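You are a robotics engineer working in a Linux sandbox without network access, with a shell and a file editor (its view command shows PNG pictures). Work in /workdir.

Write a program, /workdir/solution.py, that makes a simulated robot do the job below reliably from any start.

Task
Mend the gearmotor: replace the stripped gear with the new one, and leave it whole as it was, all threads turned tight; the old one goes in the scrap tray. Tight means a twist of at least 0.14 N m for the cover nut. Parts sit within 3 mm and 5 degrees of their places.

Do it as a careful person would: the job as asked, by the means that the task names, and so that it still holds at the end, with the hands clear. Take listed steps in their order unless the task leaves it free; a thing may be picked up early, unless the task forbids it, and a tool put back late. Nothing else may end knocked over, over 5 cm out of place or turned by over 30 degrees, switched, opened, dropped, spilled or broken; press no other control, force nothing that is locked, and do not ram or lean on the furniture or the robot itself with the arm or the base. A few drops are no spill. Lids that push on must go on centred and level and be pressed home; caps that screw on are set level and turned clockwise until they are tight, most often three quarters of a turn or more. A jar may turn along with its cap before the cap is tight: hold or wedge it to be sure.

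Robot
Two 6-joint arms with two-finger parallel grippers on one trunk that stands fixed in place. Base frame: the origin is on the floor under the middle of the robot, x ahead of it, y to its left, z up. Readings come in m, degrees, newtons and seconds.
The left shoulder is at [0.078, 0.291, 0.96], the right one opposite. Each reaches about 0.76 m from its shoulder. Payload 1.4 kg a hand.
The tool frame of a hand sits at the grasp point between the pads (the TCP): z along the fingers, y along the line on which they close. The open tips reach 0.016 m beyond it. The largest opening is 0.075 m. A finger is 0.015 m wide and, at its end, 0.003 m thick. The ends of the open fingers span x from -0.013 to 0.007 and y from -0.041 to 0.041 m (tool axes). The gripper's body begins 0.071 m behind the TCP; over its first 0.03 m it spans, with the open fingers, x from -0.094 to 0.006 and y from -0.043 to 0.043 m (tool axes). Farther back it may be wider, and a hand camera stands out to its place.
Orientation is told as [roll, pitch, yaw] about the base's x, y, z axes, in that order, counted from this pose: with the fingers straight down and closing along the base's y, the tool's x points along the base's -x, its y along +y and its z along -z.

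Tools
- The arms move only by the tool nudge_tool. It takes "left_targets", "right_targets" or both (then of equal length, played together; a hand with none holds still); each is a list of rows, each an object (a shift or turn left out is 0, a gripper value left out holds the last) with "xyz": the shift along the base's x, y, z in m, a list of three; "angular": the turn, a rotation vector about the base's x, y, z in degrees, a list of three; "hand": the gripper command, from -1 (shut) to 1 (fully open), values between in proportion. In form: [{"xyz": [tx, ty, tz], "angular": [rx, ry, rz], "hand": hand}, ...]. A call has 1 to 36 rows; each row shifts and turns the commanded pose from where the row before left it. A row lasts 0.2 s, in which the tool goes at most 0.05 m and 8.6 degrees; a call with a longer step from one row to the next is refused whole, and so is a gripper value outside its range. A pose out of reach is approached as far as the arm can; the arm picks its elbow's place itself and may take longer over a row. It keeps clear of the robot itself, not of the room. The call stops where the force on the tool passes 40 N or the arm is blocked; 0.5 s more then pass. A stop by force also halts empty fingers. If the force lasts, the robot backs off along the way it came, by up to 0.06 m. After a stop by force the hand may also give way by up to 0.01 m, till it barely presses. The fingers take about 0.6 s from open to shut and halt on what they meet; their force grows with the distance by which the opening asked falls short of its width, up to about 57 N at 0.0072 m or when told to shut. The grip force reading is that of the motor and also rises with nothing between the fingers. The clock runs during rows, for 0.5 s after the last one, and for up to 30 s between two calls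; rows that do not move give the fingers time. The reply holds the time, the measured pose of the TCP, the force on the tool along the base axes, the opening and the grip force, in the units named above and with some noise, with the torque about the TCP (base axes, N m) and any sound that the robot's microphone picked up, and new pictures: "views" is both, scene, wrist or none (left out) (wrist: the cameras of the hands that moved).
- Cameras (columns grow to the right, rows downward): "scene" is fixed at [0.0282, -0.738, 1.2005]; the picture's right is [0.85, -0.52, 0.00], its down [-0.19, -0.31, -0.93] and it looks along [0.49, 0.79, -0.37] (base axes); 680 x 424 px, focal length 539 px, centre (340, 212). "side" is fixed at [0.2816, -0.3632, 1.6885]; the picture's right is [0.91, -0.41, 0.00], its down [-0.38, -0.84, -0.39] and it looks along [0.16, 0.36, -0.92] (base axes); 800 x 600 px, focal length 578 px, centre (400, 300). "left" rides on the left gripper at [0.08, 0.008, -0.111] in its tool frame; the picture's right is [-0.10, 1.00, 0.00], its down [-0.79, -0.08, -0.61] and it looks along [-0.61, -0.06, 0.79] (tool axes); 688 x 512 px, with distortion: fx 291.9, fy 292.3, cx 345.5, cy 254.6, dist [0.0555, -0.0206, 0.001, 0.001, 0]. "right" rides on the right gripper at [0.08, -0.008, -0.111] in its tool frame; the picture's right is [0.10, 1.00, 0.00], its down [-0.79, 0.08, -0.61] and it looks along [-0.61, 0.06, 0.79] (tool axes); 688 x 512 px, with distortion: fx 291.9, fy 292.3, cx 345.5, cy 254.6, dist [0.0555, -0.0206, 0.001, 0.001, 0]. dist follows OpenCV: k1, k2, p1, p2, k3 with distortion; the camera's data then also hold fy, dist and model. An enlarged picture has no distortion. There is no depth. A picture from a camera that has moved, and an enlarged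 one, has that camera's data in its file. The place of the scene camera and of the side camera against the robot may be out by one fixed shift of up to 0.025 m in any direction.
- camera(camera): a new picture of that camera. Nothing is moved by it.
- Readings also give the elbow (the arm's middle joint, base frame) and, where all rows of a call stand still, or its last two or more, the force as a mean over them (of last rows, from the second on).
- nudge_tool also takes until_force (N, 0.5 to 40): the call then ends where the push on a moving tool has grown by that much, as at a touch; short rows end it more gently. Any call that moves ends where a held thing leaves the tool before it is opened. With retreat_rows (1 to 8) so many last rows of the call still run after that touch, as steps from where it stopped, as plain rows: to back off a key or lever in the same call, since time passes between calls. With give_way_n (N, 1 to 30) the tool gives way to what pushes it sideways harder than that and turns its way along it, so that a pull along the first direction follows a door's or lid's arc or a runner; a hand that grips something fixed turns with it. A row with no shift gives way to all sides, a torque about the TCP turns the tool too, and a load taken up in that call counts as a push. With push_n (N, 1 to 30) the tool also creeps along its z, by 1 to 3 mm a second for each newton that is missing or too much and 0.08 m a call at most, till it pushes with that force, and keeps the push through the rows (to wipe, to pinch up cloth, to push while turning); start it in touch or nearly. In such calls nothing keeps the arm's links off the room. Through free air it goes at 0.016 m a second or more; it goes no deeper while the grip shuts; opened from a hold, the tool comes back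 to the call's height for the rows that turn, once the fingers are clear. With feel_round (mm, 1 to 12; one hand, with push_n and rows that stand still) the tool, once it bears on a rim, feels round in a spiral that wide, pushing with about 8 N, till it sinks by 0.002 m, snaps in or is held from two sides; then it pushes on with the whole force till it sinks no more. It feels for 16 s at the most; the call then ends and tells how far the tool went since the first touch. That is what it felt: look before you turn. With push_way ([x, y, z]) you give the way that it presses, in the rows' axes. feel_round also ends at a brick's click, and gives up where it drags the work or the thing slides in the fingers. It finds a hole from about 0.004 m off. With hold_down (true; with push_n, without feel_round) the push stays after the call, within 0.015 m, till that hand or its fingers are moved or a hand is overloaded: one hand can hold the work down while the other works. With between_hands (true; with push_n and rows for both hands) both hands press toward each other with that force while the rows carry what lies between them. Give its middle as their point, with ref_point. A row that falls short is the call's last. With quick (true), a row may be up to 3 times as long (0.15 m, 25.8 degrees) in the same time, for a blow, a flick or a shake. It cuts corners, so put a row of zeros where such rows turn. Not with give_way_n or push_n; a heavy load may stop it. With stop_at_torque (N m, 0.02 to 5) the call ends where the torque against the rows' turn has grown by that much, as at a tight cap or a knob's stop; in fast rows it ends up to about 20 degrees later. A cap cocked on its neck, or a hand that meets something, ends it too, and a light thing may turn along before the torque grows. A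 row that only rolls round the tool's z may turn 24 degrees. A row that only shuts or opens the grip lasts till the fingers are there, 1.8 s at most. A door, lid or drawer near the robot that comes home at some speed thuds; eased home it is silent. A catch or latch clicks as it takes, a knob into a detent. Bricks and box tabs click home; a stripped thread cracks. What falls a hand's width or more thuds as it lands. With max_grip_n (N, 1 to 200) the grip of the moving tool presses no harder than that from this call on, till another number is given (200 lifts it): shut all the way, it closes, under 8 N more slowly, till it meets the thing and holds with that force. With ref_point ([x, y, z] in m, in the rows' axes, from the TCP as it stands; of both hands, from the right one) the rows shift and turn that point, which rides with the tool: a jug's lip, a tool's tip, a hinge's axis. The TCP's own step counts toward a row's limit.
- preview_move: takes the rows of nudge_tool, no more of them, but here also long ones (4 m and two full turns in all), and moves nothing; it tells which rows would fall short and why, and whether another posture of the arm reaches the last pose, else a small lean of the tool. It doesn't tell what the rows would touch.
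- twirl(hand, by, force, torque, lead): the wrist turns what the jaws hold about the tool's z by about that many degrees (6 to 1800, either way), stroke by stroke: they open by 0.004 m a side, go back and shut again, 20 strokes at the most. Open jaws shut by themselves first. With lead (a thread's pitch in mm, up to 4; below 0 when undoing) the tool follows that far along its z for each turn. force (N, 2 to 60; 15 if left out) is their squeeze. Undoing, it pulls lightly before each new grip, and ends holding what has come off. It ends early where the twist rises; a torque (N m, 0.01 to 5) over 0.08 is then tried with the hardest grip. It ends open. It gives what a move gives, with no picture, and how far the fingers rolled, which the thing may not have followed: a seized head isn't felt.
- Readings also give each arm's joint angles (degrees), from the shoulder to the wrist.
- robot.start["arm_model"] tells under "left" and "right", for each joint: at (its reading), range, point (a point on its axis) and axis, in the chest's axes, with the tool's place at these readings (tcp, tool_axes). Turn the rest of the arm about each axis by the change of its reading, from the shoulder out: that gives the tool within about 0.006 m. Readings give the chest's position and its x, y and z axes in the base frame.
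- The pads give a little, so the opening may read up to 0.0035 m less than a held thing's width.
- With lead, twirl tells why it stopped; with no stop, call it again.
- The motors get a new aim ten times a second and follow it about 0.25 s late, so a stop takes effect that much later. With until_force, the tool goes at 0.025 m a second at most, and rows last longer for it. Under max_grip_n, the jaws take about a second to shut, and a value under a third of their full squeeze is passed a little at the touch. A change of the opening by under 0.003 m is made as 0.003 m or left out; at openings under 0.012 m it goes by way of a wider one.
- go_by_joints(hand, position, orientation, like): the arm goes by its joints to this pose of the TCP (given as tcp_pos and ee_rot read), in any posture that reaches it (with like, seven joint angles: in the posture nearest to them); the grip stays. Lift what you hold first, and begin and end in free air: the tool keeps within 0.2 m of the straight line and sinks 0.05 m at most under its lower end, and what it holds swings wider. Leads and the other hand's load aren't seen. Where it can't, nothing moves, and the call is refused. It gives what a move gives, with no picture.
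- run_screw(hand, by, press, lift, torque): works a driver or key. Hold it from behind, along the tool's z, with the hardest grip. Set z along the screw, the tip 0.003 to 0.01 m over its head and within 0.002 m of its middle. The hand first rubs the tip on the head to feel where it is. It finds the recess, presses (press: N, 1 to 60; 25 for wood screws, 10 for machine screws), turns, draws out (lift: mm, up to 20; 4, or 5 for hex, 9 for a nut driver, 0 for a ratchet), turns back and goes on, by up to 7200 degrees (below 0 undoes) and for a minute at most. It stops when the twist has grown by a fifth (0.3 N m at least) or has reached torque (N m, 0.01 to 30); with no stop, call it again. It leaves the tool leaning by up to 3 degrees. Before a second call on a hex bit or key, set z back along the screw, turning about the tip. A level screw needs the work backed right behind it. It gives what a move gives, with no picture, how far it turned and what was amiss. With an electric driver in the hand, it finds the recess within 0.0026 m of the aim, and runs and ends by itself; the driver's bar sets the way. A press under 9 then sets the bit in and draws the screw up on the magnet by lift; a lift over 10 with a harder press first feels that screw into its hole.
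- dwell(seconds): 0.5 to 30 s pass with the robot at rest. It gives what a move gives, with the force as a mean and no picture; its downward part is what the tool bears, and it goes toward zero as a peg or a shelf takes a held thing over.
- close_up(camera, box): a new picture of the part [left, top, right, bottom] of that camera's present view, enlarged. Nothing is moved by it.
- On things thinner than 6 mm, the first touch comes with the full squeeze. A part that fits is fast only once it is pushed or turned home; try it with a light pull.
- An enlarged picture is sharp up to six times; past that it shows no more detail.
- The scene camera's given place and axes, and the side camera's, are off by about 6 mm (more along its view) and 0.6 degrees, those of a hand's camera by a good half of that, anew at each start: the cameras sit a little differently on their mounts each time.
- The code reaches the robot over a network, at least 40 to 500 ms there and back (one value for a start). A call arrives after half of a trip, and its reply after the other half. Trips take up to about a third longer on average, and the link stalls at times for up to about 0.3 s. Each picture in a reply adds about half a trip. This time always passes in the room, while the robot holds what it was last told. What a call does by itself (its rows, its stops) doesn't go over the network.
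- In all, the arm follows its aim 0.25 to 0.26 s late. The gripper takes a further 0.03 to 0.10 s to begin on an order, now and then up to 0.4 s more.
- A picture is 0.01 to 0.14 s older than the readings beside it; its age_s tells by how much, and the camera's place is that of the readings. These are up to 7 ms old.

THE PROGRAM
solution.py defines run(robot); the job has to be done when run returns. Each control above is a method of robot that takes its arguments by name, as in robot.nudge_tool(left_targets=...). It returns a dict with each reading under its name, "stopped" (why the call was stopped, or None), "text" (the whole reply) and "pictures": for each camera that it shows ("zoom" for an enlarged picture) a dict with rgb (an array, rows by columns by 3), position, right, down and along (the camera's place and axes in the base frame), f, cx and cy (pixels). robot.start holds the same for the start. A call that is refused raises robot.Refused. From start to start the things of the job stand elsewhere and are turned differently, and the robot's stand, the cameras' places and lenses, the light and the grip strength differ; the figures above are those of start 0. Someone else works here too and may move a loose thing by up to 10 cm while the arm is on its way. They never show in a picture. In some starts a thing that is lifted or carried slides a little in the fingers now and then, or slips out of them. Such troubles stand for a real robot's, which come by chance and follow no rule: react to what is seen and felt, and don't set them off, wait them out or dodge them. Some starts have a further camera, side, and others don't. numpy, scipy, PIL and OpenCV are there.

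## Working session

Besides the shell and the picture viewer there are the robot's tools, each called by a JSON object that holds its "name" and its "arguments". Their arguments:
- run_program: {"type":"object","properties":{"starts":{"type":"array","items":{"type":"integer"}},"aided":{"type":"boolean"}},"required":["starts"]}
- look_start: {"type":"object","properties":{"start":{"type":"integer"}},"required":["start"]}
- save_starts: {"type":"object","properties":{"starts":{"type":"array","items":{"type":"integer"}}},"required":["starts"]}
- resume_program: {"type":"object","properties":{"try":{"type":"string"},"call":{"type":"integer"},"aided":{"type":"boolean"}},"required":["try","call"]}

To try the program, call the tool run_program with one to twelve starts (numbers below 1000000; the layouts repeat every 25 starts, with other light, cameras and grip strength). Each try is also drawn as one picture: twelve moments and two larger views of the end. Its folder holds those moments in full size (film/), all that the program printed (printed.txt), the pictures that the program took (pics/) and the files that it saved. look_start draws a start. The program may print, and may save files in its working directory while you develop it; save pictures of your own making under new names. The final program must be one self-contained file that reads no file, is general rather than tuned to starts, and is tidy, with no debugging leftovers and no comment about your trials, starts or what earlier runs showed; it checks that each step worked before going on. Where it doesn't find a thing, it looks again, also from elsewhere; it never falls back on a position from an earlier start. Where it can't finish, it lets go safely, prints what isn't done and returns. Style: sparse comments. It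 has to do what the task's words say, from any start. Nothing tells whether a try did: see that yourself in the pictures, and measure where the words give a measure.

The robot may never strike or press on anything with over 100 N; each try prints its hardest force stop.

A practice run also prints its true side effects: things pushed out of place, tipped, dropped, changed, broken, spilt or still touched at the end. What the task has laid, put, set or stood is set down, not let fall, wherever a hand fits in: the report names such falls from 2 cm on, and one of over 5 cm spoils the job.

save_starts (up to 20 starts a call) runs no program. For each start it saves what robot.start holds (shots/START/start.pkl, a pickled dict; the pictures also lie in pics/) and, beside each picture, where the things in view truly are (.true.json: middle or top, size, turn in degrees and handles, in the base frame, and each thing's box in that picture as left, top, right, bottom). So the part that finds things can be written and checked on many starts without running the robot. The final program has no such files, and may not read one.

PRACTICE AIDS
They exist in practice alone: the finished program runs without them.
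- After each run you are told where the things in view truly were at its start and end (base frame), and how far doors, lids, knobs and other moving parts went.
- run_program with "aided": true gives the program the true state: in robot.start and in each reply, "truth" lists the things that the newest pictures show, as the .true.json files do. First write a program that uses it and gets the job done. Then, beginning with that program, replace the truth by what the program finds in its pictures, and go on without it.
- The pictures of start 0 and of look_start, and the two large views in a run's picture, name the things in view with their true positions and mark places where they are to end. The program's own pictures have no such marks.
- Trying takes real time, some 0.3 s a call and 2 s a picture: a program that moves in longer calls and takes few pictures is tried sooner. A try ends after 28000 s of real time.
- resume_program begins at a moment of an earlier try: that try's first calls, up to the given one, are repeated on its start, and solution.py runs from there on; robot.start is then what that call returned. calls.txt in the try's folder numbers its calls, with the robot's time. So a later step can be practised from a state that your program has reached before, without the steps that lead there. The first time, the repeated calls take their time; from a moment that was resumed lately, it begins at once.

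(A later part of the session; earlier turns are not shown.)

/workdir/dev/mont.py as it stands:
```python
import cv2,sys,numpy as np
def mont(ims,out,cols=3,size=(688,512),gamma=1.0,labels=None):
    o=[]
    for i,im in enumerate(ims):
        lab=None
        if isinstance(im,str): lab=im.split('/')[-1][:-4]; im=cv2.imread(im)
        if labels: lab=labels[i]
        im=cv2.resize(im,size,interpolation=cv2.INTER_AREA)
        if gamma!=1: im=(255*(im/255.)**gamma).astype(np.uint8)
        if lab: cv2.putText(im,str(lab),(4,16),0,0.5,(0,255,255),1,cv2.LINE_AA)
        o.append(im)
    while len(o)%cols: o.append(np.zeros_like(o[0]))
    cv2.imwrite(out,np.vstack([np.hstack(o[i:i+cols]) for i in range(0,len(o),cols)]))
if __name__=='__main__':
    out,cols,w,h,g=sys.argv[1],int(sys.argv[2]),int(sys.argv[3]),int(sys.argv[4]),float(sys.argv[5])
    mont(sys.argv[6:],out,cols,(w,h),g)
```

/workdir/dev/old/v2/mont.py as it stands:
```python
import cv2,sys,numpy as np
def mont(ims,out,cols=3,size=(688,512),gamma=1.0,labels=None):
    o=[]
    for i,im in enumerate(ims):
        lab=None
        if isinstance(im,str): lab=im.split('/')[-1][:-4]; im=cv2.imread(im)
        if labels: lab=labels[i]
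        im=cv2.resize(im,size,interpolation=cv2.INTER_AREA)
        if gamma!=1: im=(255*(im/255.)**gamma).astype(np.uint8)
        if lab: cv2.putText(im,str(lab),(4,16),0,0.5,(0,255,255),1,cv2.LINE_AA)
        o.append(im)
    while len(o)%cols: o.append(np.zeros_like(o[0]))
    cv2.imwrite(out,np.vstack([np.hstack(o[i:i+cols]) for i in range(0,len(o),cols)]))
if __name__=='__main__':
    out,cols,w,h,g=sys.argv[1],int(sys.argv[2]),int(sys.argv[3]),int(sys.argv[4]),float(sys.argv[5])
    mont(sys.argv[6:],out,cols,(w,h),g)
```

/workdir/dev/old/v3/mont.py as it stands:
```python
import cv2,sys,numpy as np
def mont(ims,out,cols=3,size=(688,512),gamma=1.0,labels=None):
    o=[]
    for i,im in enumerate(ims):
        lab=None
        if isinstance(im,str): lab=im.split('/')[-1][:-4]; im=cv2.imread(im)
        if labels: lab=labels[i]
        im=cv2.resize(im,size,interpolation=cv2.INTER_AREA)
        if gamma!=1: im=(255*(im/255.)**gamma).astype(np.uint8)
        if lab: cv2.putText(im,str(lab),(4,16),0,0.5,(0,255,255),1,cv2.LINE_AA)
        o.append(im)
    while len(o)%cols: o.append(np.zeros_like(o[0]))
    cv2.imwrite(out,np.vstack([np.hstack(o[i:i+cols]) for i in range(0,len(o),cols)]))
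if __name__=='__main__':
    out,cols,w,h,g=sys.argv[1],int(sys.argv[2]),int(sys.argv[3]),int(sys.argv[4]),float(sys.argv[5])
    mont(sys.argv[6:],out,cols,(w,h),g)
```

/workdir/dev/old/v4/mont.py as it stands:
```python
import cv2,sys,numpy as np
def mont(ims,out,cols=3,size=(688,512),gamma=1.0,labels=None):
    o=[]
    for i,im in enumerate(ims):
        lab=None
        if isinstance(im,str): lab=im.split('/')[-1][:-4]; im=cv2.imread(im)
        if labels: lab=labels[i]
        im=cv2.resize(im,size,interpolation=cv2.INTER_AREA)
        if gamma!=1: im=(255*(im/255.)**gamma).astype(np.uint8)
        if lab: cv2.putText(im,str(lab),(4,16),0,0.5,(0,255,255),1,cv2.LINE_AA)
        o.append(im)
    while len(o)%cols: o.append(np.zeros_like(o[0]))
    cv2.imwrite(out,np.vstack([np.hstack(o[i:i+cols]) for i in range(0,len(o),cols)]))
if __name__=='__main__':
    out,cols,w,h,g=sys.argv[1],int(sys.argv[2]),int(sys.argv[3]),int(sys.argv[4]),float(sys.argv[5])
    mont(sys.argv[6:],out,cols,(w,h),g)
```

```bash
cd /workdir; cat dev/arm.py; cat dev/exp33.py; cat dev/t_flip.py
```

```text
from parts import *
# ---------------------------------------------------------------- the arms

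TIP = np.array([-1.0, 0.0, 16.0])
FRICTION = np.array([0.145, 0.33, 0.28, 0.28, 0.27, 0.145])  # how far each joint trails its command


class Trouble(Exception):
    """A step went wrong and may be tried again."""


class Lost(Exception):
    """The job can't be finished."""


def hand_turn(heading, pitch):
    """The hand with its camera looking along the heading, and its fingers leaning that way by the pitch."""
    return rot(Z * heading) @ rot(-Y * pitch) @ DOWN


def hand_at(tips, heading, pitch):
    R = hand_turn(heading, pitch)
    return pose(tips - R @ TIP, R)


class Arm:
    """An arm with its camera. It learns, from views of the motor, how far its readings are from the truth."""

    # Joint offsets, base shift, turn of the camera on the hand, and the play in the joints.
    DOUBT = np.r_[4.0, [2.5] * 5, 30.0, 30.0, 6.0, [0.5] * 3, 0.15, 0.25, 0.25, 0.4, 0.3, 0.3]

    def __init__(self, robot, side):
        self.robot, self.side, self.chain = robot, side, Chain(robot.start, side)
        self.note(robot.start)
        self.command = self.reading.copy()
        self.whole = View(robot.start['pictures'][side])
        self.whole.balance()
        self.camera = inv(self.reading) @ self.whole.T
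        self.error, self.doubt, self.fixed_at = np.zeros(18), np.diag(self.DOUBT ** 2), self.q
        self.lead, self.barred = np.zeros(6), []
        self.anchored, self.held, self.hold = False, None, None

    def note(self, reply):
        R = Rotation.from_euler('xyz', reply[self.side + '_ee_rot'], degrees=True).as_matrix()
        self.reading = pose(1000 * np.array(reply[self.side + '_tcp_pos']), R @ DOWN)
        self.q = self.chain.joints(self.reading)
        self.width = 1000 * reply[self.side + '_width']
        self.force = np.array(reply[self.side + '_contact_force'])
        self.torque = np.array(reply[self.side + '_torque'])
        self.reply = reply

    def truth(self, q, error=None):
        e = self.error if error is None else error
        return shifted(self.chain.frames(q + e[:6] + e[12:])[0], e[6:9]) @ pose(R=rot(e[9:12]))

    def joints_for(self, T):
        e = self.error
        return self.chain.joints(shifted(T @ pose(R=rot(-e[9:12])), -e[6:9]), 29 + e[2]) - e[:6] - e[12:]

    def limits(self, q):
        """The joints' ranges. A stretched arm can't bend its wrist fully."""
        low, high = (self.chain.limits + [0.7, -0.7]).T
        high[3] = np.interp(q[2], (30, 45, 65), (79, 82, high[3]))
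        return low, high

    def slack(self, T):
        """Roughly how many degrees the pose is clear of the arm's limits, the robot and the poses it fell short of."""
        q = self.joints_for(T)
        low, high = self.limits(q)
        inward = -q[0] * np.sign(self.chain.base[1])
        return min((q - low).min(), (high - q).min(), q[2] - 37, 2.5 * (high[3] - q[3]) - 4, 68 - inward,
                   *(norm((q - barred)[:4]) - 8 for barred in self.barred))

    @property
    def tool(self):
        return self.truth(self.q)

    @property
    def tips(self):
        return apply(self.tool, TIP)

    @property
    def load(self):
        return self.tool @ self.hold

    def eye(self, view=None):
        return self.truth(self.q if view is None else view.q) @ self.camera

    def rates(self, q, frame):
        """How a twist of a seen thing, in its own frame, follows from the arm's errors."""
        def seen(e):
            return inv(self.truth(q, e)) @ frame
        back = inv(seen(self.error))
        return np.array([untwist(back @ seen(self.error + 0.01 * e)) for e in np.eye(18)]).T / 0.01

    def forget(self, view):
        """The play in the joints changes as they travel."""
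        keep = np.r_[np.ones(12), np.full(6, 0.9 * np.exp(-norm(view.q - self.fixed_at) / 60))]
        self.doubt = self.doubt * np.outer(keep, keep) + np.diag((1 - keep ** 2) * self.DOUBT ** 2)
        self.error, self.fixed_at = self.error * keep, view.q

    def spread(self, view, frame):
        """The covariance of a known frame's pose in the view."""
        rates = self.rates(view.q, frame)
        return rates @ self.doubt @ rates.T + np.diag([0.3] * 3 + [0.1] * 3) ** 2

    def learn(self, view, frame, seen, info):
        """Correct the arm's errors, given the pose in the camera of a thing whose frame is known."""
        noise = np.linalg.inv(info) + np.diag([0.03] * 3 + [0.02] * 3) ** 2
        before = self.error.copy()
        for _ in range(3):
            rates = self.rates(view.q, frame)
            gain = self.doubt @ rates.T @ np.linalg.inv(rates @ self.doubt @ rates.T + noise)
            miss = untwist(inv(inv(self.eye(view)) @ frame) @ seen)
            self.error = before + gain @ (miss + rates @ (self.error - before))
        self.doubt, self.anchored = self.doubt - gain @ rates @ self.doubt, True

    # Moving

    def follow(self, steps, rest=1, **options):
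        """One row for each step: a true pose, an opening, or both. The commands lead the joints by their friction."""
        rows, q, longest = [], self.q, 3 if options.get('quick') else 1
        for step in steps:
            T, opening = step if isinstance(step, tuple) else (step, None) if np.ndim(step) else (None, step)
            row = {} if opening is None else {'hand': float(np.clip(opening / 37.5 - 1, -1, 1))}
            if T is None:
                rows.append(row)
                continue
            goal = self.joints_for(T)
            goal = np.clip(goal, *self.limits(goal))
            moves = np.abs(goal - q) > 0.06
            self.lead, q = moves * np.sign(goal - q) * FRICTION, np.where(moves, goal, q)
            T = self.chain.frames(q + self.lead)[0]
            shift, turn = (T[:3, 3] - self.command[:3, 3]) / 1000, turn_of(T[:3, :3] @ self.command[:3, :3].T)
            parts = int(max(norm(shift) / 0.049, norm(turn) / 8.55) / longest) + 1
            rows += [dict(row, xyz=(shift / parts).tolist(), angular=(turn / parts).tolist()) for _ in range(parts)]
            self.command = T
        rows += [{} for _ in range(rest)]
        for first in range(0, len(rows), 36):
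            self.note(self.robot.nudge_tool(**{self.side + '_targets': rows[first:first + 36]}, **options))
            if 'as far as the arm can' in self.reply['text']:
                self.barred.append(q)
            if self.reply['stopped'] or 'as far as the arm can' in self.reply['text']:
                print('   follow:', [l for l in self.reply['text'].split('\n') if not l.startswith('chest') and not (l.startswith(('left_', 'right_')) and len(l) < 75)], 'q', self.q, 'cmd', self.chain.joints(self.command), (self.command - self.reading)[:3, 3])  # dev
                self.command = self.reading.copy()
                raise Trouble(self.reply['stopped'] or f'the {self.side} arm fell short')
        if norm((self.command - self.reading)[:3, 3]) > 30:
            print('   lags:', 'q', self.q, 'cmd', self.chain.joints(self.command), (self.command - self.reading)[:3, 3], self.force)  # dev
            raise Trouble(f'the {self.side} arm is held back')
        if self.held is not None and not self.grips(self.held):
            raise Trouble(f'the {self.held.name} slipped out')

    def grips(self, part):
        return part.width - 3.5 < self.width < part.width + 2.5

    def open(self, opening):
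        """Ease off and open the fingers."""
        self.held, start = None, self.tool
        self.follow([shifted(start, 0.3 * Z), (shifted(start, 0.4 * Z), opening)], rest=2)

    def trim(self, gain=0.3):
        """After a move through free air, take up what the joints lag beyond their friction."""
        command = self.chain.joints(self.command)
        excess = command - self.q - self.lead
        if norm(self.force) < 6:
            self.command = self.chain.frames(command - gain * excess)[0]

    def line(self, start, goal, speed):
        shift, turn = goal[:3, 3] - start[:3, 3], turn_of(goal[:3, :3] @ start[:3, :3].T)
        count = int(max(norm(shift) / (0.2 * speed), norm(turn) / 6)) + 1
        return [pose(start[:3, 3] + shift * s, rot(turn * s) @ start[:3, :3]) for s in np.arange(1, count + 1) / count]

    def sweep(self, start, goal, speed):
        """A path by the joints that keeps the height between that of both ends."""
        q0, q1 = self.joints_for(start), self.joints_for(goal)
        count = int(max(norm(goal[:3, 3] - start[:3, 3]) / (0.2 * speed), np.abs(q1 - q0).max() / 7)) + 1
        steps = []
        for s in np.arange(1, count + 1) / count:
            s = 0.7 * s + 0.15 * (1 - np.cos(np.pi * s))
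            steps.append(self.truth(q0 + s * (q1 - q0)))
            steps[-1][2, 3] = start[2, 3] + s * (goal[2, 3] - start[2, 3])
        return steps

    def go(self, T, speed=60.0, **options):
        self.follow(self.line(self.tool, T, speed), **options)

    def glide(self, T, height=4.0):
        """Steps onto a pose from a little over it. The hand turns about its load or its fingertips meanwhile,
        so that no joint sticks and each takes up its play on the same side every time."""
        goal, at = self.joints_for(T), apply(T, TIP if self.held is None else apply(self.hold, self.held.bore))

        def off(turn, share):
            return pose(at + share * height * Z, rot(share * rot(Z * goal[0]) @ turn)) @ shifted(T, -at)

        def ease(turn):
            return np.abs(self.joints_for(off(turn, 1)) - goal).min() - 9 * (self.slack(off(turn, 1)) < 1)

        turn = max(np.array(list(itertools.product([1.5], (-1.6, -0.8, 0.8, 1.6), (-1.5, 1.5)))), key=ease)
        return [off(turn, share) for share in (1, 1, 0.6, 0.25, 0)]

    def miss(self, T):
        return apply(T, TIP) - self.tips

    def place(self, T, within=1.2, speed=50.0, tries=3):
        """Move through free air until the fingertips are at the pose."""
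        for _ in range(tries):
            steps = self.glide(T)
            self.follow(self.line(self.tool, steps[0], speed) + steps[1:], rest=0)
            self.trim()
            if norm(self.miss(T) * [1, 1, 0.7]) < within:
                break

    # Seeing

    def steady(self):
        """Wait till the arm has stopped swinging."""
        for _ in range(4):
            before = self.reading
            self.follow([])
            if norm((self.reading - before)[:3, 3]) < 1.0:
                return

    def look(self, centre=None, zoom=1.0):
        """A view from the hand, enlarged round a point of the room if one is given."""
        if centre is None:
            self.steady()
            view = self.whole = View(self.robot.camera(camera=self.side)['pictures'][self.side], self.whole.gain)
            view.balance()
        else:
            half = self.whole.size / zoom / 2
            middle = np.clip(self.whole.project(apply(inv(self.eye()), centre)), half, self.whole.size - half)
            box = [int(round(x)) for x in np.r_[middle - half, middle + half]]
            view = View(self.robot.close_up(camera=self.side, box=box)['pictures']['zoom'], self.whole.gain)
        view.q, view.width = self.q, self.width
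        return view

    def in_view(self, view, but=None):
        """The hand and its load as bodies in the camera's frame."""
        bodies = [(finger_solids(view.width), inv(self.camera))]
        return bodies + ([(self.held.solids, inv(self.camera) @ self.hold)] if self.held not in (None, but) else [])

    def calibrate(self, views):
        """Find the open fingertips in enlarged views, and with them the camera's true place on the hand."""
        solids, along = finger_solids(views[0].width, True), np.r_[6 * self.camera[:3, 2], 0, 0, 0]
        spread = np.diag([3.5] * 3 + [0.01] * 3) ** 2 + np.outer(along, along)
        fits = [track([view], solids, inv(self.camera), spread) for view in views]
        T, _, _, best = max(fits, key=lambda fit: fit[3])
        clear = [view for view, fit in zip(views, fits) if fit[3] > best - 0.08]
        self.camera = inv(track(clear, solids, T, spread, rough=False)[0])
from exp31 import *
class Logged(Job):
    def shot(self,*a): pass
    def check_seat(self,arm,part):
        Job.check_seat(self,arm,part)
        if part in self.scene.nuts: print('RES left',part.name,'at',true_nut(self,arm,part))
    def circle(self,arm,nut,*a):
        r=Job.circle(self,arm,nut,*a)
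        if nut.seated: print('RES met',nut.name,'at',true_nut(self,arm,nut))
        return r
def run(robot):
    robot=Counted(robot); h=Logged(robot)
    try:
        h.prepare()
        for k,step in enumerate(h.plan()):
            dump(h,f'state{k}.pkl'); print(f'STEP {k} call {robot.n}',flush=True)
            h.insist(*step)
        print('RES done')
        for nut in h.scene.nuts: turn(h,nut,1,45)
        print('DONE')
    except Exception: traceback.print_exc(file=__import__('sys').stdout)
    try: h.withdraw()
    except Exception: traceback.print_exc(file=__import__('sys').stdout)
    print('\n'*3+'.'*1500)
from t_lean import *
import re,sys
def study(s,name,G=None,label=''):
    sc,P,a=setup(s); p=P[name]; G=p.T if G is None else G; views=s['views'][::-1] if s['views'][0] is not s['views'][1] else s['views'][:1]
    p.dropped=True; out={}
    with contextlib.redirect_stdout(io.StringIO()):
        m,T=sc.sight(a,views,p,G,(4,4,3,5,5,5)); out['g']=(m,T)
        foot=np.r_[apply(T if m>0.2 else G,p.core)[:2],BENCH]
        for L in [pose(foot)]+list(p.lyings(foot)):
            k=round(angle_between(L[:3,2],Z)); f=sc.sight(a,views,p,L,(3,3,3,9,9,0)); out[k]=max(out.get(k,(0,T)),f,key=rank)
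    print(label,name,' | '.join(f'{k}: {m:.2f} t{angle_between(T[:3,2],Z):.0f} z{apply(T,p.points)[:,2].min()-BENCH:.1f}' for k,(m,T) in out.items()))
if __name__=='__main__':
    S=shots('031_start121')
    for i in (3,4,5): study(S[i],'first nut',S[4]['parts']['first nut'][1],f'flipped {i}')
    S=shots('030_start14')
    for i in (47,48): study(S[i],'first nut',None,f'flipped {i} '+S[i]['tag'])
    for r in ('031_start100','031_start112'):
        S=shots(r)
        for i,s in enumerate(S):
            if s['tag'].startswith('over') and not s['parts'][s['tag'][5:]][0] and 'cover' not in s['tag']: study(s,s['tag'][5:],None,f'upright {i}')
```

```bash
cd /workdir; awk '/== refit gold gear/,/== refit output/' runs/055_start365/printed.txt | grep -v "   fix\|   choose" | cut -c1-170 | awk '!/sight/ || /met 0\.[6-9]|met 1/' | head -120
```

```text
== refit gold gear at 670.0
   sight gold gear met 0.84 d [ 2.99  0.45  0.65 -0.12  0.45 -0.  ]
   colour 0.95
   sight gold gear met 0.92 d [-0.59 -0.31  0.22 -0.01  0.29 -0.  ]
  682.4 l at gold gear [-111.24 -131.51    8.43] w 23.4 F [-0.8  0.   0.4] T [-0.03 -0.02 -0.01] 
  683.7 l gripped [-111.24 -131.41    8.53] w 12.0 F [-0.3  0.2 -0.4] T [ 0.02  0.03 -0.01] 
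   follow: ['time: 686.5', "left joints allow a turn about the tool's z of: [140.0, -100.0]", 'heard: thud', 'stopped in row 12 (left hand): the held thing left the tool;
Trouble: stopped in row 12 (left hand): the held thing left the tool; the commanded pose is now the measured one.
   sight gold gear met 0.89 d [-0.37  0.5   3.81 -3.33 -8.98  0.  ]
   sight gold gear met 0.83 d [ -0.29  -0.14   1.64 -20.15  -9.37   0.  ]
   sight gold gear met 0.88 d [ -0.09  -0.02   1.54 -11.77 -23.72   0.  ]
   sight gold gear met 0.87 d [ -0.09   0.22   1.58   4.76 -23.72   0.  ]
   sight gold gear met 0.86 d [-0.28  0.33  1.63 13.27 -9.23 -0.  ]
   sight gold gear met 0.87 d [-0.49  0.19  1.7   4.92  5.5   0.  ]
   sight gold gear met 0.86 d [ -0.49   0.     1.74 -11.77   5.39   0.  ]
   sight gold gear met 0.81 d [-1.65  0.3   0.98 30.62  6.02  0.03]
   sight gold gear met 0.78 d [-0.96 -0.87  0.22 15.84 18.84  0.12]
   sight gold gear met 0.79 d [ 0.27 -0.57 -0.31  7.12 17.48  0.01]
   sight gold gear met 0.79 d [ 0.51  0.7  -0.14  4.64 19.5  -0.02]
   sight gold gear met 0.85 d [ -0.56   1.24   0.66 -11.22  26.83  -0.01]
   sight gold gear met 0.88 d [ -1.78   0.35   1.09 -26.75  20.72   0.14]
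   sight gold gear met 0.85 d [ -1.64  -1.3    1.68 -36.42   6.74  -0.03]
   sight gold gear met 0.78 d [  0.9    2.07   1.86  22.77 -29.74   0.02]
   sight gold gear met 0.85 d [ -0.96   1.75   1.51  33.37 -11.89  -0.04]
   sight gold gear met 0.84 d [-1.4  -0.5  -0.16 -1.48  5.4  -0.  ]
   colour 0.99
   found gold gear [-111.91 -139.12    3.81] tilt 9.6
   sight gold gear met 0.63 d [ -1.67   0.43   1.39 -14.54  -2.56  -0.02]
   sight gold gear met 0.6 d [ -2.11   0.69   2.04   8.89 -14.97   0.01]
   sight gold gear met 0.67 d [ -0.3    0.8   -1.63  10.   -19.15  -0.01]
   sight gold gear met 0.67 d [-1.57  0.72 -0.01  5.01 -4.52  0.01]
   sight gold gear met 0.68 d [ -1.38  -0.06  -0.48 -11.23  -5.14  -0.01]
   sight gold gear met 0.69 d [-3.38 -0.12  1.21 36.94  0.37 -0.01]
   sight gold gear met 0.66 d [-1.46 -2.48  0.28 31.85 18.64 -0.01]
   sight gold gear met 0.62 d [  2.17  -2.72  -0.19 -16.16   1.47   0.  ]
   sight gold gear met 0.63 d [  0.16   2.85   0.39 -18.45  31.29   0.  ]
   sight gold gear met 0.68 d [ -2.95   1.85   1.   -31.8   18.27   0.  ]
   sight gold gear met 0.67 d [ -3.81  -1.22   2.41 -35.66  -3.14   0.04]
   sight gold gear met 0.64 d [ -1.13  -3.72   3.49 -29.   -19.5    0.03]
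   sight gold gear met 0.66 d [  2.51  -2.74   4.12 -16.36 -29.84   0.01]
   sight gold gear met 0.66 d [  0.98   3.71   3.6   15.67 -30.95  -0.01]
   sight gold gear met 0.64 d [ -2.64   2.77   2.83  29.14 -20.13  -0.02]
   sight gold gear met 0.67 d [-3.16 -0.79  0.63  0.23 -3.08 -0.  ]
   colour 0.98
   found gold gear [-112.49 -140.     16.37] tilt 178.9
Trouble: the gold gear lies otherwise than it seemed.
   turn over left tilt 179 heading, pitch [268. -35.] then 45 cost 98 [-111.49 -134.74   -0.  ]
   sight gold gear met 0.95 d [-1.53  0.46 -0.68  0.06 -0.12  0.  ]
   sight gold gear met 0.92 d [ -0.2    0.27   2.92 -15.98   2.14   0.  ]
   sight gold gear met 0.93 d [ -0.36   0.18   2.87  -7.68 -12.28  -0.  ]
   sight gold gear met 0.94 d [ -0.35  -0.03   2.83   8.53 -12.26  -0.  ]
   sight gold gear met 0.94 d [-0.21 -0.11  2.87 16.81  2.14 -0.  ]
   sight gold gear met 0.92 d [-0.05 -0.03  2.95  8.59 16.47  0.  ]
   sight gold gear met 0.93 d [-0.03  0.17  2.98 -7.91 16.42  0.  ]
   sight gold gear met 0.93 d [ 0.11  1.47  0.24 31.52 -2.87  0.  ]
   sight gold gear met 0.93 d [-0.65  1.33  0.33 29.11 14.49 -0.  ]
   sight gold gear met 0.94 d [-1.28  0.83  0.34 17.85 27.75 -0.  ]
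   sight gold gear met 0.94 d [-1.53 -0.    0.38 -1.27 33.43  0.  ]
   sight gold gear met 0.95 d [ -1.3   -0.82   0.34 -18.12  27.42  -0.  ]
   sight gold gear met 0.95 d [ -0.67  -1.36   0.3  -28.69  13.78  -0.  ]
   sight gold gear met 0.95 d [  0.11  -1.51   0.22 -30.65  -2.5   -0.  ]
   sight gold gear met 0.96 d [  0.81  -1.23   0.2  -25.06 -16.38  -0.  ]
   sight gold gear met 0.96 d [  1.26  -0.68   0.19 -14.47 -25.55   0.  ]
   sight gold gear met 0.96 d [  1.43  -0.01   0.17  -0.89 -29.53   0.  ]
   sight gold gear met 0.94 d [  1.23   0.67   0.23  14.05 -26.54   0.  ]
   sight gold gear met 0.91 d [  0.78   1.21   0.2   25.41 -17.33   0.  ]
   sight gold gear met 0.94 d [ 0.07  0.01 -1.28  1.03 -2.31 -0.  ]
   colour 0.99
   sight gold gear met 0.71 d [-2.37  0.57 -1.45  0.23 -0.26  0.  ]
   sight gold gear met 0.78 d [ -0.17   1.01   5.42 -15.33   3.47  -0.01]
   sight gold gear met 0.76 d [ -0.98   0.55   5.45  -7.18 -10.97   0.  ]
   sight gold gear met 0.72 d [ -1.01  -0.39   5.5    9.67 -10.52   0.03]
   sight gold gear met 0.75 d [-0.17 -0.91  5.56 17.46  4.12  0.04]
   sight gold gear met 0.77 d [ 0.68 -0.4   5.57  9.47 17.71 -0.  ]
   sight gold gear met 0.8 d [ 0.65  0.53  5.51 -7.45 18.08 -0.01]
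   sight gold gear met 0.71 d [ 0.29  2.25 -0.73 32.79 -4.15 -0.02]
   sight gold gear met 0.72 d [-1.07  2.07 -0.65 30.04 16.29  0.06]
   sight gold gear met 0.73 d [-2.1   1.16 -0.75 15.41 29.44  0.03]
   sight gold gear met 0.66 d [-2.39 -0.14 -0.84 -2.02 32.46  0.01]
   sight gold gear met 0.72 d [ -1.94  -1.32  -0.94 -17.12  25.96  -0.01]
   sight gold gear met 0.74 d [ -0.95  -2.05  -0.87 -28.33  13.68  -0.02]
   sight gold gear met 0.79 d [  0.25  -2.09  -0.81 -30.18  -4.34  -0.  ]
   sight gold gear met 0.81 d [  1.15  -1.66  -0.91 -23.24 -17.02  -0.  ]
   sight gold gear met 0.75 d [  1.8   -1.01  -1.08 -13.34 -24.02  -0.01]
   sight gold gear met 0.74 d [  2.06  -0.13  -1.03  -2.03 -27.92  -0.01]
   sight gold gear met 0.76 d [  1.95   0.85  -0.95  11.12 -27.57  -0.01]
   sight gold gear met 0.78 d [  1.4    1.76  -0.9   24.07 -19.97  -0.01]
   sight gold gear met 0.77 d [ 0.19  0.1  -3.02  1.74 -3.5   0.  ]
  716.4 l at gold gear [-114.26 -143.17   14.28] w 52.0 F [-1.1  0.9  1.5] T [-0.03  0.02  0.05] 
  718.2 l gripped [-113.76 -143.21   14.1 ] w 39.6 F [-0.9  0.5  0.7] T [ 0.   -0.04  0.02] 
   bare 0.23 0 of 184
  733.5 l down 5 [-111.46 -134.11    0.23] w 39.6 F [-2.  -0.2  4.7] T [-0.03  0.03  0.04] 
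   sight gold gear met 0.6 d [ -0.35  -0.51   2.45 -25.37  -7.05  -0.03]
   sight gold gear met 0.61 d [ 0.65  0.25 -1.9  -1.85  4.14 -0.01]
   sight gold gear met 0.68 d [-0.08 -1.35 -1.57 -0.78 -7.65 -0.  ]
   sight gold gear met 0.64 d [ 1.16  1.98 -0.29 40.41  1.99  0.03]
   sight gold gear met 0.6 d [  1.42   3.21   0.39  36.15 -20.3    0.04]
   sight gold gear met 0.65 d [-1.51  2.61 -0.47 26.79  6.85 -0.  ]
   sight gold gear met 0.67 d [-2.08  0.04 -1.2   5.4   9.42 -0.  ]
   sight gold gear met 0.64 d [ -0.11  -2.61  -1.   -33.9   -7.93  -0.  ]
   colour 0.98
   sight gold gear met 0.64 d [-0.09 -1.17 -1.47 -0.82 -8.03  0.  ]
   sight gold gear met 0.61 d [  1.22   2.36   1.08  32.81 -17.67   0.05]
   sight gold gear met 0.63 d [-1.25  2.46 -0.48 26.18  6.91  0.  ]
   sight gold gear met 0.62 d [-1.69  0.38 -0.91  2.37  9.94  0.02]
   colour 0.98
   found gold gear [-145.48 -116.67   17.58] tilt 140.6
   turn over left tilt 141 heading, pitch [-102.  -35.] then 45 cost 60 [-147.48 -135.41   -0.  ]
   sight gold gear met 0.62 d [ 1.22  0.47  0.48 -0.1   0.04 -0.  ]
   sight gold gear met 0.66 d [ 0.19 -0.26  0.2  -0.77 -6.13  0.  ]
   sight gold gear met 0.64 d [  0.72   0.47   0.42  16.04 -18.19  -0.01]
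   sight gold gear met 0.68 d [ 0.4   1.45  0.8  40.83 -2.19 -0.01]
   sight gold gear met 0.61 d [  1.5    0.59  -0.57  -8.18 -11.37  -0.  ]
   sight gold gear met 0.63 d [-0.47  1.3  -0.72  0.83  3.83  0.  ]
   sight gold gear met 0.63 d [ -2.06  -0.23  -0.32 -14.37  16.27   0.01]
   sight gold gear met 0.68 d [  0.55   1.45   1.1   38.07 -22.46  -0.01]
   sight gold gear met 0.62 d [-0.29  1.08  0.52 28.86  7.07  0.02]
   sight gold gear met 0.7 d [-0.19  0.27  0.92  7.46  8.54 -0.01]
   colour 0.99
   sight gold gear met 0.72 d [-0.88  1.55 -0.15  0.2  -0.23 -0.  ]
```

```bash
cd /workdir; awk '/== refit gold gear/,/== refit output/' runs/055_start365/printed.txt | grep -v "   fix\|   choose\|   sight" | cut -c1-170; ls runs/055_start365/pics | tr '\n' ' ' | cut -c1-3000
```

```text
== refit gold gear at 670.0
   colour 0.95
  682.4 l at gold gear [-111.24 -131.51    8.43] w 23.4 F [-0.8  0.   0.4] T [-0.03 -0.02 -0.01] 
  683.7 l gripped [-111.24 -131.41    8.53] w 12.0 F [-0.3  0.2 -0.4] T [ 0.02  0.03 -0.01] 
   follow: ['time: 686.5', "left joints allow a turn about the tool's z of: [140.0, -100.0]", 'heard: thud', 'stopped in row 12 (left hand): the held thing left the tool;
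Trouble: stopped in row 12 (left hand): the held thing left the tool; the commanded pose is now the measured one.
   colour 0.99
   found gold gear [-111.91 -139.12    3.81] tilt 9.6
   colour 0.98
   found gold gear [-112.49 -140.     16.37] tilt 178.9
Trouble: the gold gear lies otherwise than it seemed.
   turn over left tilt 179 heading, pitch [268. -35.] then 45 cost 98 [-111.49 -134.74   -0.  ]
   colour 0.99
  716.4 l at gold gear [-114.26 -143.17   14.28] w 52.0 F [-1.1  0.9  1.5] T [-0.03  0.02  0.05] 
  718.2 l gripped [-113.76 -143.21   14.1 ] w 39.6 F [-0.9  0.5  0.7] T [ 0.   -0.04  0.02] 
   bare 0.23 0 of 184
  733.5 l down 5 [-111.46 -134.11    0.23] w 39.6 F [-2.  -0.2  4.7] T [-0.03  0.03  0.04] 
   colour 0.98
   colour 0.98
   found gold gear [-145.48 -116.67   17.58] tilt 140.6
   turn over left tilt 141 heading, pitch [-102.  -35.] then 45 cost 60 [-147.48 -135.41   -0.  ]
   colour 0.99
  763.8 l at gold gear [-146.24 -117.43   13.05] w 51.7 F [-0.9  0.2  1.7] T [ 0.01 -0.06 -0.01] 
  765.6 l gripped [-146.25 -116.76   12.95] w 40.0 F [-1.3 -0.7  0.6] T [-0.02 -0.02  0.04] 
   bare 0.37 0 of 184
  781.5 l down 5 [-147.24 -133.54    0.32] w 40.0 F [-0.7 -0.3  5. ] T [ 0.04 -0.01  0.01] 
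   colour 0.98
   found gold gear [-138.36 -141.72    1.72] tilt 0.7
   colour 0.95
  807.8 l at gold gear [-137.03 -139.3     9.6 ] w 25.0 F [-0.2  0.5  0.8] T [-0.04 -0.03  0.02] 
  809.0 l gripped [-137.49 -139.13    9.7 ] w 12.3 F [-1.2  0.  -0.4] T [-0.03  0.   -0.02] 
  820.2 l pushed -10.1 [20.7  -1.43 78.86] w 12.2 F [ 0.1 -0.6 -0.4] T [0.03 0.03 0.01] 
  821.8 l waggle -1.0 by 0: 2.5 [21.09 -1.66 76.45] w 12.2 F [0.1 0.1 5.5] T [ 0.06  0.01 -0.01] 
   seat 0.9 1.4
STEP 12 call 469
== refit output gear at 825.4
000_left.json 000_left.png 000_right.json 000_right.png 000_scene.json 000_scene.png 000_side.json 000_side.png 008_left.json 008_left.png 009_zoom.json 009_zoom.png 013_left.json 013_left.png 014_zoom.json 014_zoom.png 017_left.json 017_left.png 018_zoom.json 018_zoom.png 022_left.json 022_left.png 023_zoom.json 023_zoom.png 026_left.json 026_left.png 027_zoom.json 027_zoom.png 031_right.json 031_right.png 032_zoom.json 032_zoom.png 035_right.json 035_right.png 036_zoom.json 036_zoom.png 040_right.json 040_right.png 041_zoom.json 041_zoom.png 044_right.json 044_right.png 045_zoom.json 045_zoom.png 049_right.json 049_right.png 050_zoom.json 050_zoom.png 054_left.json 054_left.png 057_left.json 057_left.png 061_left.json 061_left.png 064_left.json 064_left.png 068_left.json 068_left.png 069_left.json 069_left.png 109_left.json 109_left.png 117_left.json 117_left.png 121_left.json 121_left.png 124_left.json 124_left.png 125_left.json 125_left.png 181_left.json 181_left.png 188_left.json 188_left.png 189_zoom.json 189_zoom.png 193_left.json 193_left.png 194_zoom.json 194_zoom.png 203_left.json 203_left.png 206_left.json 206_left.png 210_left.json 210_left.png 213_left.json 213_left.png 220_left.json 220_left.png 222_zoom.json 222_zoom.png 226_left.json 226_left.png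 227_zoom.json 227_zoom.png 235_left.json 235_left.png 243_left.json 243_left.png 244_zoom.json 244_zoom.png 247_left.json 247_left.png 248_zoom.json 248_zoom.png 257_left.json 257_left.png 264_left.json 264_left.png 265_zoom.json 265_zoom.png 268_left.json 268_left.png 269_zoom.json 269_zoom.png 277_left.json 277_left.png 284_left.json 284_left.png 285_zoom.json 285_zoom.png 288_left.json 288_left.png 289_zoom.json 289_zoom.png 297_left.json 297_left.png 305_left.json 305_left.png 306_zoom.json 306_zoom.png 309_left.json 309_left.png 310_zoom.json 310_zoom.png 317_left.json 317_left.png 326_right.json 326_right.png 327_zoom.json 327_zoom.png 330_right.json 330_right.png 331_zoom.json 331_zoom.png 340_right.json 340_right.png 347_right.json 347_right.png 348_zoom.json 348_zoom.png 352_left.json 352_left.png 353_zoom.json 353_zoom.png 356_left.json 356_left.png 357_zoom.json 357_zoom.png 363_left.json 363_left.png 364_zoom.json 364_zoom.png 371_left.json 371_left.png 372_zoom.json 372_zoom.png 375_left.json 375_left.png 376_zoom.json 376_zoom.png 379_left.json 379_left.png 380_zoom.json 380_zoom.png 386_left.json 386_left.png 387_zoom.json 387_zoom.png 394_left.json 394_left.png 395_zoom.json 395_zoom.png 398_left.json 398_left.png 399_zoom.json 399_zoom.png 402_left.json 402_left.png 403_zoom.json 403_zoom.png 409_left.json 409_left.png 410_zoom.json 410_zoom.png 417_left.json 417_left.png 418_zoom.json 418_zoom.png 421_left.json 421_left.png 422_zoom.json 422_zoom.png 425_left.json 425_left.png 426_zoom.json 426_zoom.png 434_left.json 434_left.png 435_zoom.json 435_zoom.png 438_left.json 438_left.png 439_zoom.json 439_zoom.png 445_left.json 445_left.png 446_zoom.json 446_zoom.png 449_left
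```

```bash
cd /workdir; grep -H "not where it was" runs/0[4-6]*/printed.txt | sed 's#runs/##; s#/printed.txt##' | cut -c1-100; echo; grep -H "   bare" runs/05[0-9]*/printed.txt | awk '$4>=6' | sed 's#runs/##; s#/printed.txt##' | head -30; grep -n "def mat" -A12 dev/geo.py
```

```text
040_start218:Trouble: the new gear is not where it was.
040_start222:Trouble: the output gear is not where it was.
040_start223:Trouble: the black gear is not where it was.
040_start224:Trouble: the blue gear is not where it was.
046_start250:Trouble: the new gear is not where it was.
046_start250:Trouble: the new gear is not where it was.
046_start257:Trouble: the new gear is not where it was.
048_start311:Trouble: the new gear is not where it was.
049_start335:Trouble: the black gear is not where it was.
049_start337:Trouble: the new gear is not where it was.
050_start336:Trouble: the black gear is not where it was.
050_start344:Trouble: the black gear is not where it was.
050_start346:Trouble: the first nut is not where it was.
055_start352:Trouble: the new gear is not where it was.
055_start361:Trouble: the stripped gear is not where it was.
055_start366:Trouble: the black gear is not where it was.
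061_start378:Trouble: the first nut is not where it was.
061_start378:Trouble: the second nut is not where it was.

055_start350:   bare 0.15 19 of 723
055_start350:   bare 0.12 18 of 723
055_start350:   bare 0.1 16 of 723
055_start350:   bare 0.09 15 of 723
055_start352:   bare 0.15 17 of 747
055_start352:   bare 0.18 17 of 747
055_start352:   bare 0.17 17 of 747
055_start352:   bare 0.15 19 of 747
055_start353:   bare 0.11 20 of 723
055_start356:   bare 0.13 32 of 723
055_start356:   bare 0.11 37 of 723
055_start356:   bare 0.11 42 of 723
055_start356:   bare 0.11 37 of 723
055_start361:   bare 0.02 15 of 723
055_start361:   bare 0.06 14 of 708
055_start361:   bare 0.07 10 of 708
055_start361:   bare 0.04 13 of 708
055_start361:   bare 0.04 14 of 708
055_start361:   bare 0.09 11 of 708
055_start364:   bare 0.06 12 of 723
055_start364:   bare 0.07 13 of 723
055_start364:   bare 0.07 16 of 723
055_start365:   bare 0.15 31 of 723
055_start365:   bare 0.08 27 of 723
055_start365:   bare 0.12 29 of 723
055_start365:   bare 0.03 22 of 723
055_start366:   bare 0.1 10 of 665
055_start369:   bare 0.05 17 of 723
055_start369:   bare 0.05 38 of 723
055_start369:   bare 0.05 38 of 723
240:    def mat(self):
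241-        tint = looks(cv2.blur(self.image, (3, 3)))
242-        return (tint[..., 0] < -0.115) & (np.abs(tint[..., 1]) < 0.1)
243-
244-    def likeness(self, stuff):
245-        """How well each pixel's colour suits a stuff (0..1)."""
246-        tint, (low, high) = looks(cv2.blur(self.image, (3, 3))), np.array(RANGES[stuff], np.float32).T
247-        return np.clip(0.7 + np.minimum(tint - low, high - tint).min(-1) / 0.04, 0, 1)
248-
249-    def project(self, points):
250-        return self.f * points[..., :2] / np.maximum(points[..., 2:], 1.0) + self.c
251-
252-    def rays(self, pixels):
```

```bash
cd /workdir; ls runs/055_start352 runs/055_start352/pics | head -40 | tr '\n' ' '; grep -n "STEP\|found\|Trouble\|== " runs/055_start352/printed.txt | head -40; cat runs/055_start352/pics/054_left.json | head -c 900
```

```text
runs/055_start352: calls.txt film film.png pics printed.txt solution.py state0.pkl state1.pkl state10.pkl state11.pkl state12.pkl state13.pkl state14.pkl state15.pkl state16.pkl state17.pkl state18.pkl state19.pkl state2.pkl state20.pkl state21.pkl state3.pkl state4.pkl state5.pkl state6.pkl state7.pkl state8.pkl state9.pkl  runs/055_start352/pics: 000_left.json 000_left.png 000_right.json 000_right.png 000_scene.json 000_scene.png 000_side.json 000_side.png 009_left.json 62:   found scrap tray [384.23   0.36   0.07] tilt 1.4
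255:   found new gear [282.3  -79.69  -0.36] tilt 3.4
257:STEP 0 call 54
258:== remove first nut at 70.5
284:STEP 1 call 99
285:== remove second nut at 212.1
311:STEP 2 call 145
312:== remove cover at 335.0
331:STEP 3 call 173
332:== remove output gear at 372.7
345:STEP 4 call 192
346:== remove gold gear at 403.4
359:STEP 5 call 212
360:== remove blue gear at 436.8
373:STEP 6 call 231
374:== remove black gear at 469.1
387:STEP 7 call 250
388:== scrap stripped gear at 500.4
428:   found scrap tray [380.84  -1.7    0.07] tilt 1.5
431:STEP 8 call 294
432:== refit new gear at 579.2
436:Trouble: the new gear is not where it was.
449:   found new gear [282.16 -67.64   2.61] tilt 9.6
490:STEP 9 call 348
491:== refit black gear at 668.3
508:STEP 10 call 370
509:== refit blue gear at 702.9
526:STEP 11 call 392
527:== refit gold gear at 736.2
544:STEP 12 call 414
545:== refit output gear at 770.0
562:STEP 13 call 436
563:== refit cover at 803.7
581:STEP 14 call 462
582:== fasten first nut at 841.8
625:STEP 15 call 533
626:== fasten second nut at 1012.2
676:STEP 16 call 613
677:== fasten first nut at 1196.4
700:STEP 17 call 650cat: runs/055_start352/pics/054_left.json: No such file or directory
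```

```bash
cd /workdir; grep -n "STEP\|found\|Trouble\|== \|down" runs/055_start366/printed.txt | sed -n 18,50p | cut -c1-140; ls runs/055_start366/pics | grep "left.png\|right.png" | tr '\n' ' '; for r in 040_start218 046_start257 040_start222 040_start223 040_start224; do echo "## $r"; grep  "found\|Trouble" runs/$r/printed.txt | cut -c1-120; done
```

```text
304:STEP 5 call 211
305:== remove blue gear at 405.5
317:  429.8 r down 5 [-59.75 -86.54  -1.24] w 10.1 F [-1.8 -0.7  1.7] T [ 0.02  0.04 -0.02] 
318:STEP 6 call 230
319:== remove black gear at 432.9
331:  459.8 r down 5 [160.4  -74.8   -0.58] w 10.1 F [-1.6 -0.6  6.3] T [ 0.05  0.15 -0.01] 
332:STEP 7 call 249
333:== scrap stripped gear at 462.7
358:   found scrap tray [387.04  -3.6    0.23] tilt 1.8
359:  496.8 r down 5 [387.69  -3.73   6.29] w 11.0 F [-1.3  1.3 12.3] T [ 0.05  0.16 -0.02] 
361:STEP 8 call 271
362:== refit new gear at 500.6
378:  527.2 r down 5 [ -11.67 -121.62   -0.67] w 10.6 F [-2.  -1.2  2.6] T [0.02 0.02 0.02] 
393:STEP 9 call 311
394:== refit black gear at 560.0
402:Trouble: the black gear is not where it was.
408:   found black gear [134.06 -89.83   0.82] tilt 0.6
424:STEP 10 call 348
425:== refit blue gear at 615.8
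441:STEP 11 call 371
442:== refit gold gear at 646.0
459:STEP 12 call 394
460:== refit output gear at 678.1
477:STEP 13 call 417
478:== refit cover at 708.5
496:STEP 14 call 443
497:== fasten first nut at 743.5
544:STEP 15 call 522
545:== fasten second nut at 904.7
586:STEP 16 call 589
587:== fasten first nut at 1063.5
604:STEP 17 call 621
605:== fasten second nut at 1102.2
000_left.png 000_right.png 008_left.png 014_left.png 019_left.png 023_left.png 028_left.png 033_right.png 037_right.png 042_right.png 046_right.png 051_right.png 056_left.png 062_right.png 065_right.png 069_right.png 072_right.png 076_right.png 077_right.png 128_right.png 137_right.png 140_right.png 143_right.png 144_right.png 181_right.png 189_right.png 193_right.png 201_right.png 204_right.png 212_right.png 216_right.png 225_right.png 233_right.png 237_right.png 245_right.png 253_right.png 257_right.png 265_right.png 273_right.png 277_right.png 286_right.png 293_right.png 297_right.png 306_right.png 312_right.png 317_right.png 321_right.png 328_right.png 336_right.png 340_right.png 347_right.png 354_right.png 359_right.png 363_right.png 369_right.png 374_right.png 378_right.png 386_right.png 393_right.png 397_right.png 402_right.png 410_right.png 417_right.png 421_right.png 425_right.png 434_right.png 441_right.png 445_right.png 449_right.png 458_right.png 465_right.png 469_right.png 473_right.png 480_right.png 483_right.png 492_right.png 496_right.png 500_right.png 507_right.png 510_right.png 513_right.png 517_right.png 573_right.png 575_right.png 578_right.png 583_right.png 590_right.png 593_right.png 596_right.png 599_right.png 643_right.png 645_right.png 648_right.png 652_right.png 657_right.png 658_right.png 676_right.png 678_right.png 681_right.png 684_right.png 687_right.png 688_right.png 708_right.png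 710_right.png 713_right.png 716_right.png 719_right.png 720_right.png 739_right.png 741_right.png 744_right.png 747_right.png 751_right.png 752_right.png 773_right.png 775_right.png 778_right.png 782_right.png 785_right.png 786_right.png 806_right.png 808_right.png 811_right.png 814_right.png 817_right.png 818_right.png 838_right.png 840_right.png 843_right.png 847_right.png 850_right.png 851_right.png 859_right.png 862_right.png 864_right.png 866_right.png 868_right.png 870_right.png 872_right.png 874_right.png 876_right.png 879_right.png 882_right.png 885_right.png 888_right.png 889_right.png 894_right.png 897_right.png 899_right.png 901_right.png 903_right.png 905_right.png 907_right.png 909_right.png 912_right.png ## 040_start218
Trouble: the new gear is not where it was.
## 046_start257
   found scrap tray [379.78  -3.92   0.07] tilt 2.2
   found new gear [ 291.27 -168.48   -0.28] tilt 1.6
   found scrap tray [384.13  -8.17   1.19] tilt 0.5
Trouble: the new gear is not where it was.
   found new gear [ 350.24 -146.42    0.7 ] tilt 0.2
## 040_start222
Trouble: the output gear is not where it was.
## 040_start223
Trouble: the black gear is not where it was.
Trouble: stopped in row 8 (right hand): the held thing left the tool; the commanded pose is now the measured one.
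## 040_start224
Trouble: the new gear has shifted in the fingers.
Trouble: the blue gear is not where it was.
```

```bash
cd /workdir/runs/055_start366/pics; python /workdir/dev/mont.py /tmp/m.png 4 400 298 0.8 286_right.png 293_right.png 306_right.png 317_right.png 328_right.png 336_right.png 347_right.png 354_right.png 359_right.png 369_right.png 374_right.png 378_right.png; cd ../../046_start257/pics; ls | grep "left.png\|right.png" | tr '\n' ' ' | cut -c1-900
```

```text
000_left.png 000_right.png 008_left.png 014_left.png 019_left.png 023_left.png 028_left.png 033_right.png 037_right.png 042_right.png 046_right.png 051_right.png 056_left.png 062_right.png 065_right.png 069_right.png 072_right.png 076_right.png 077_right.png 128_right.png 137_right.png 140_right.png 143_right.png 144_right.png 181_right.png 189_right.png 193_right.png 201_right.png 204_right.png 212_right.png 216_right.png 225_right.png 233_right.png 237_right.png 245_right.png 253_right.png 257_right.png 265_right.png 273_right.png 277_right.png 286_right.png 293_right.png 297_right.png 306_right.png 312_right.png 317_right.png 321_right.png 328_right.png 336_right.png 340_right.png 347_right.png 354_right.png 359_right.png 363_right.png 369_right.png 374_right.png 378_right.png 386_right.png 393_right.png 397_right.png 402_right.png 410_right.png 417_right.png 421_right.png 425_right.pbash: cd: ../../046_start257/pics: No such file or directory
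```

View /tmp/m.png

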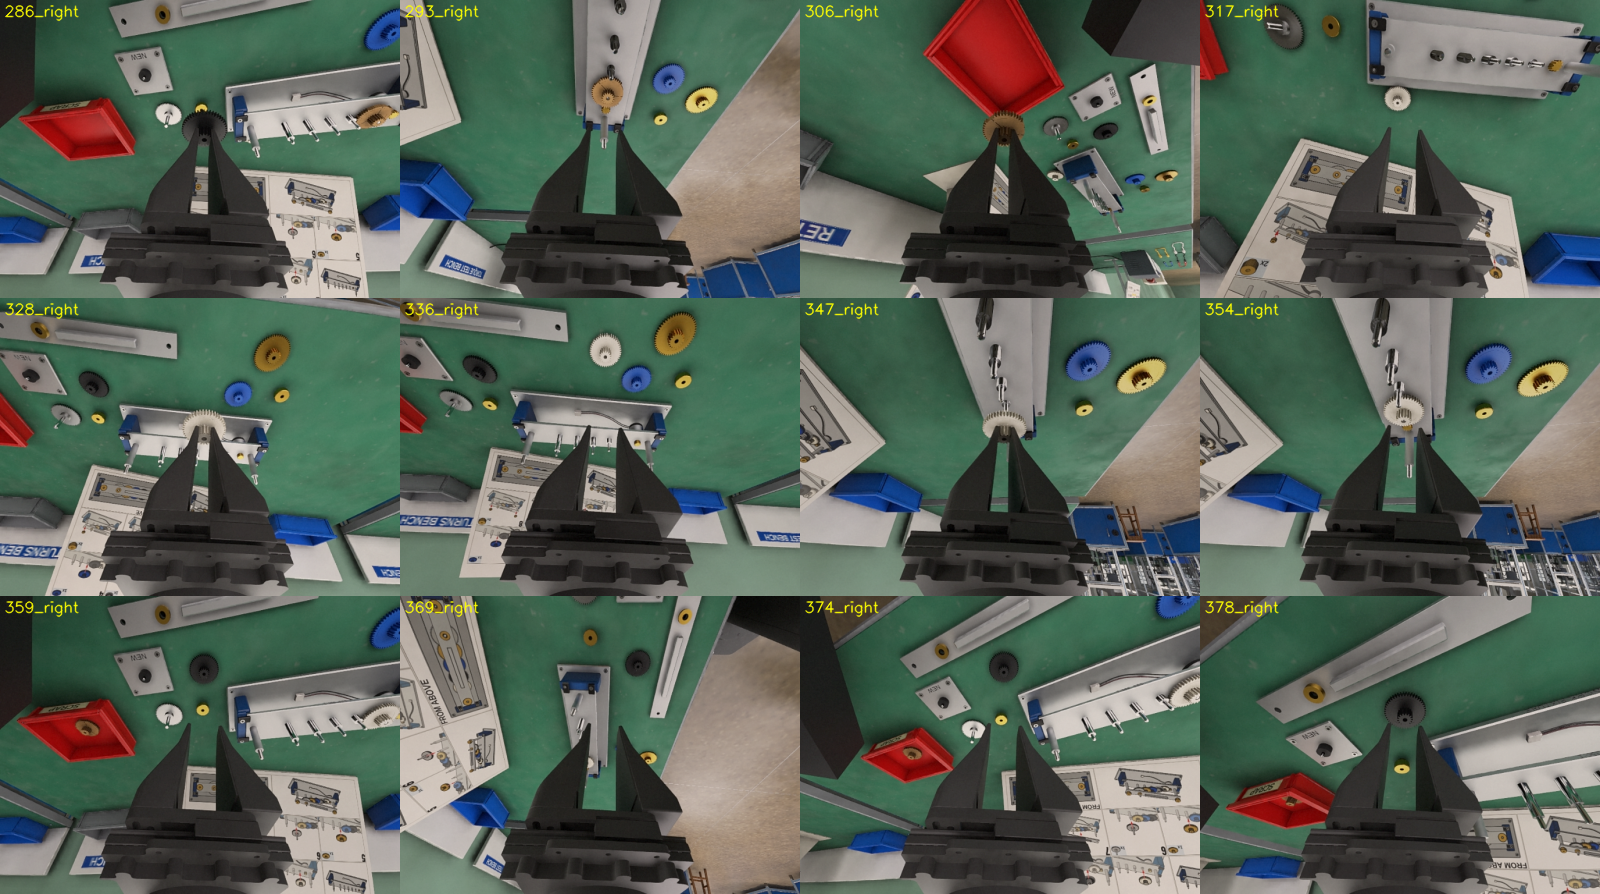

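```bash
cd /workdir/runs; for r in 049_start337 048_start311 046_start250 040_start218; do echo "## $r"; ls $r/pics 2>/dev/null | grep "left.png\|right.png" | tr '\n' ' ' | cut -c1-1000; echo; done; df -h /workdir | tail -1; du -sh /workdir/runs
```

```text
## 049_start337
000_left.png 000_right.png 008_left.png 013_left.png 017_left.png 022_left.png 026_left.png 031_right.png 035_right.png 040_right.png 044_right.png 049_right.png 054_left.png 058_left.png 062_left.png 065_left.png 069_left.png 112_left.png 121_right.png 124_right.png 128_right.png 162_right.png 170_right.png 174_right.png 183_right.png 186_right.png 194_right.png 198_right.png 206_right.png 214_right.png 218_right.png 228_right.png 237_left.png 241_left.png 250_left.png 258_left.png 262_left.png 273_left.png 282_right.png 286_right.png 294_right.png 301_right.png 306_left.png 310_left.png 316_left.png 323_left.png 327_left.png 334_left.png 342_left.png 347_left.png 351_left.png 358_left.png 365_left.png 370_left.png 374_left.png 382_left.png 389_left.png 395_right.png 399_right.png 406_right.png 413_right.png 417_right.png 422_right.png 430_right.png 437_right.png 441_right.png 445_right.png 453_right.png 456_right.png 466_right.png 472_left.png 476_left.png 484_left.png 487_left.png 4

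## 048_start311
000_left.png 000_right.png 008_left.png 013_left.png 017_left.png 022_left.png 027_left.png 032_right.png 036_right.png 041_right.png 046_right.png 050_right.png 056_left.png 059_left.png 063_left.png 066_left.png 070_left.png 071_left.png 112_left.png 120_left.png 124_left.png 127_left.png 128_left.png 175_left.png 183_left.png 187_left.png 198_left.png 206_left.png 210_left.png 219_left.png 226_left.png 230_left.png 239_left.png 247_left.png 251_left.png 259_left.png 267_left.png 271_left.png 281_left.png 288_left.png 292_left.png 303_left.png 312_right.png 316_right.png 325_right.png 332_right.png 337_left.png 341_left.png 348_left.png 354_left.png 358_left.png 365_left.png 371_left.png 378_left.png 382_left.png 390_left.png 397_left.png 401_left.png 405_left.png 412_left.png 420_left.png 424_left.png 428_left.png 435_left.png 443_left.png 447_left.png 451_left.png 458_left.png 466_left.png 470_left.png 474_left.png 481_left.png 488_left.png 492_left.png 497_left.png 504_left.png 50

## 046_start250

## 040_start218

/dev/vda        252G   15G   67G  18% /
13G	/workdir/runs
```

```bash
cd /workdir/runs; python /workdir/dev/mont.py /tmp/m.png 4 400 298 0.8 049_start337/pics/{054_left,058_left,162_right,183_right,228_right,273_left,294_right,306_left}.png 048_start311/pics/{056_left,059_left,175_left,239_left,281_left,303_left,337_left,348_left}.png
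```

```text
(no output)
```

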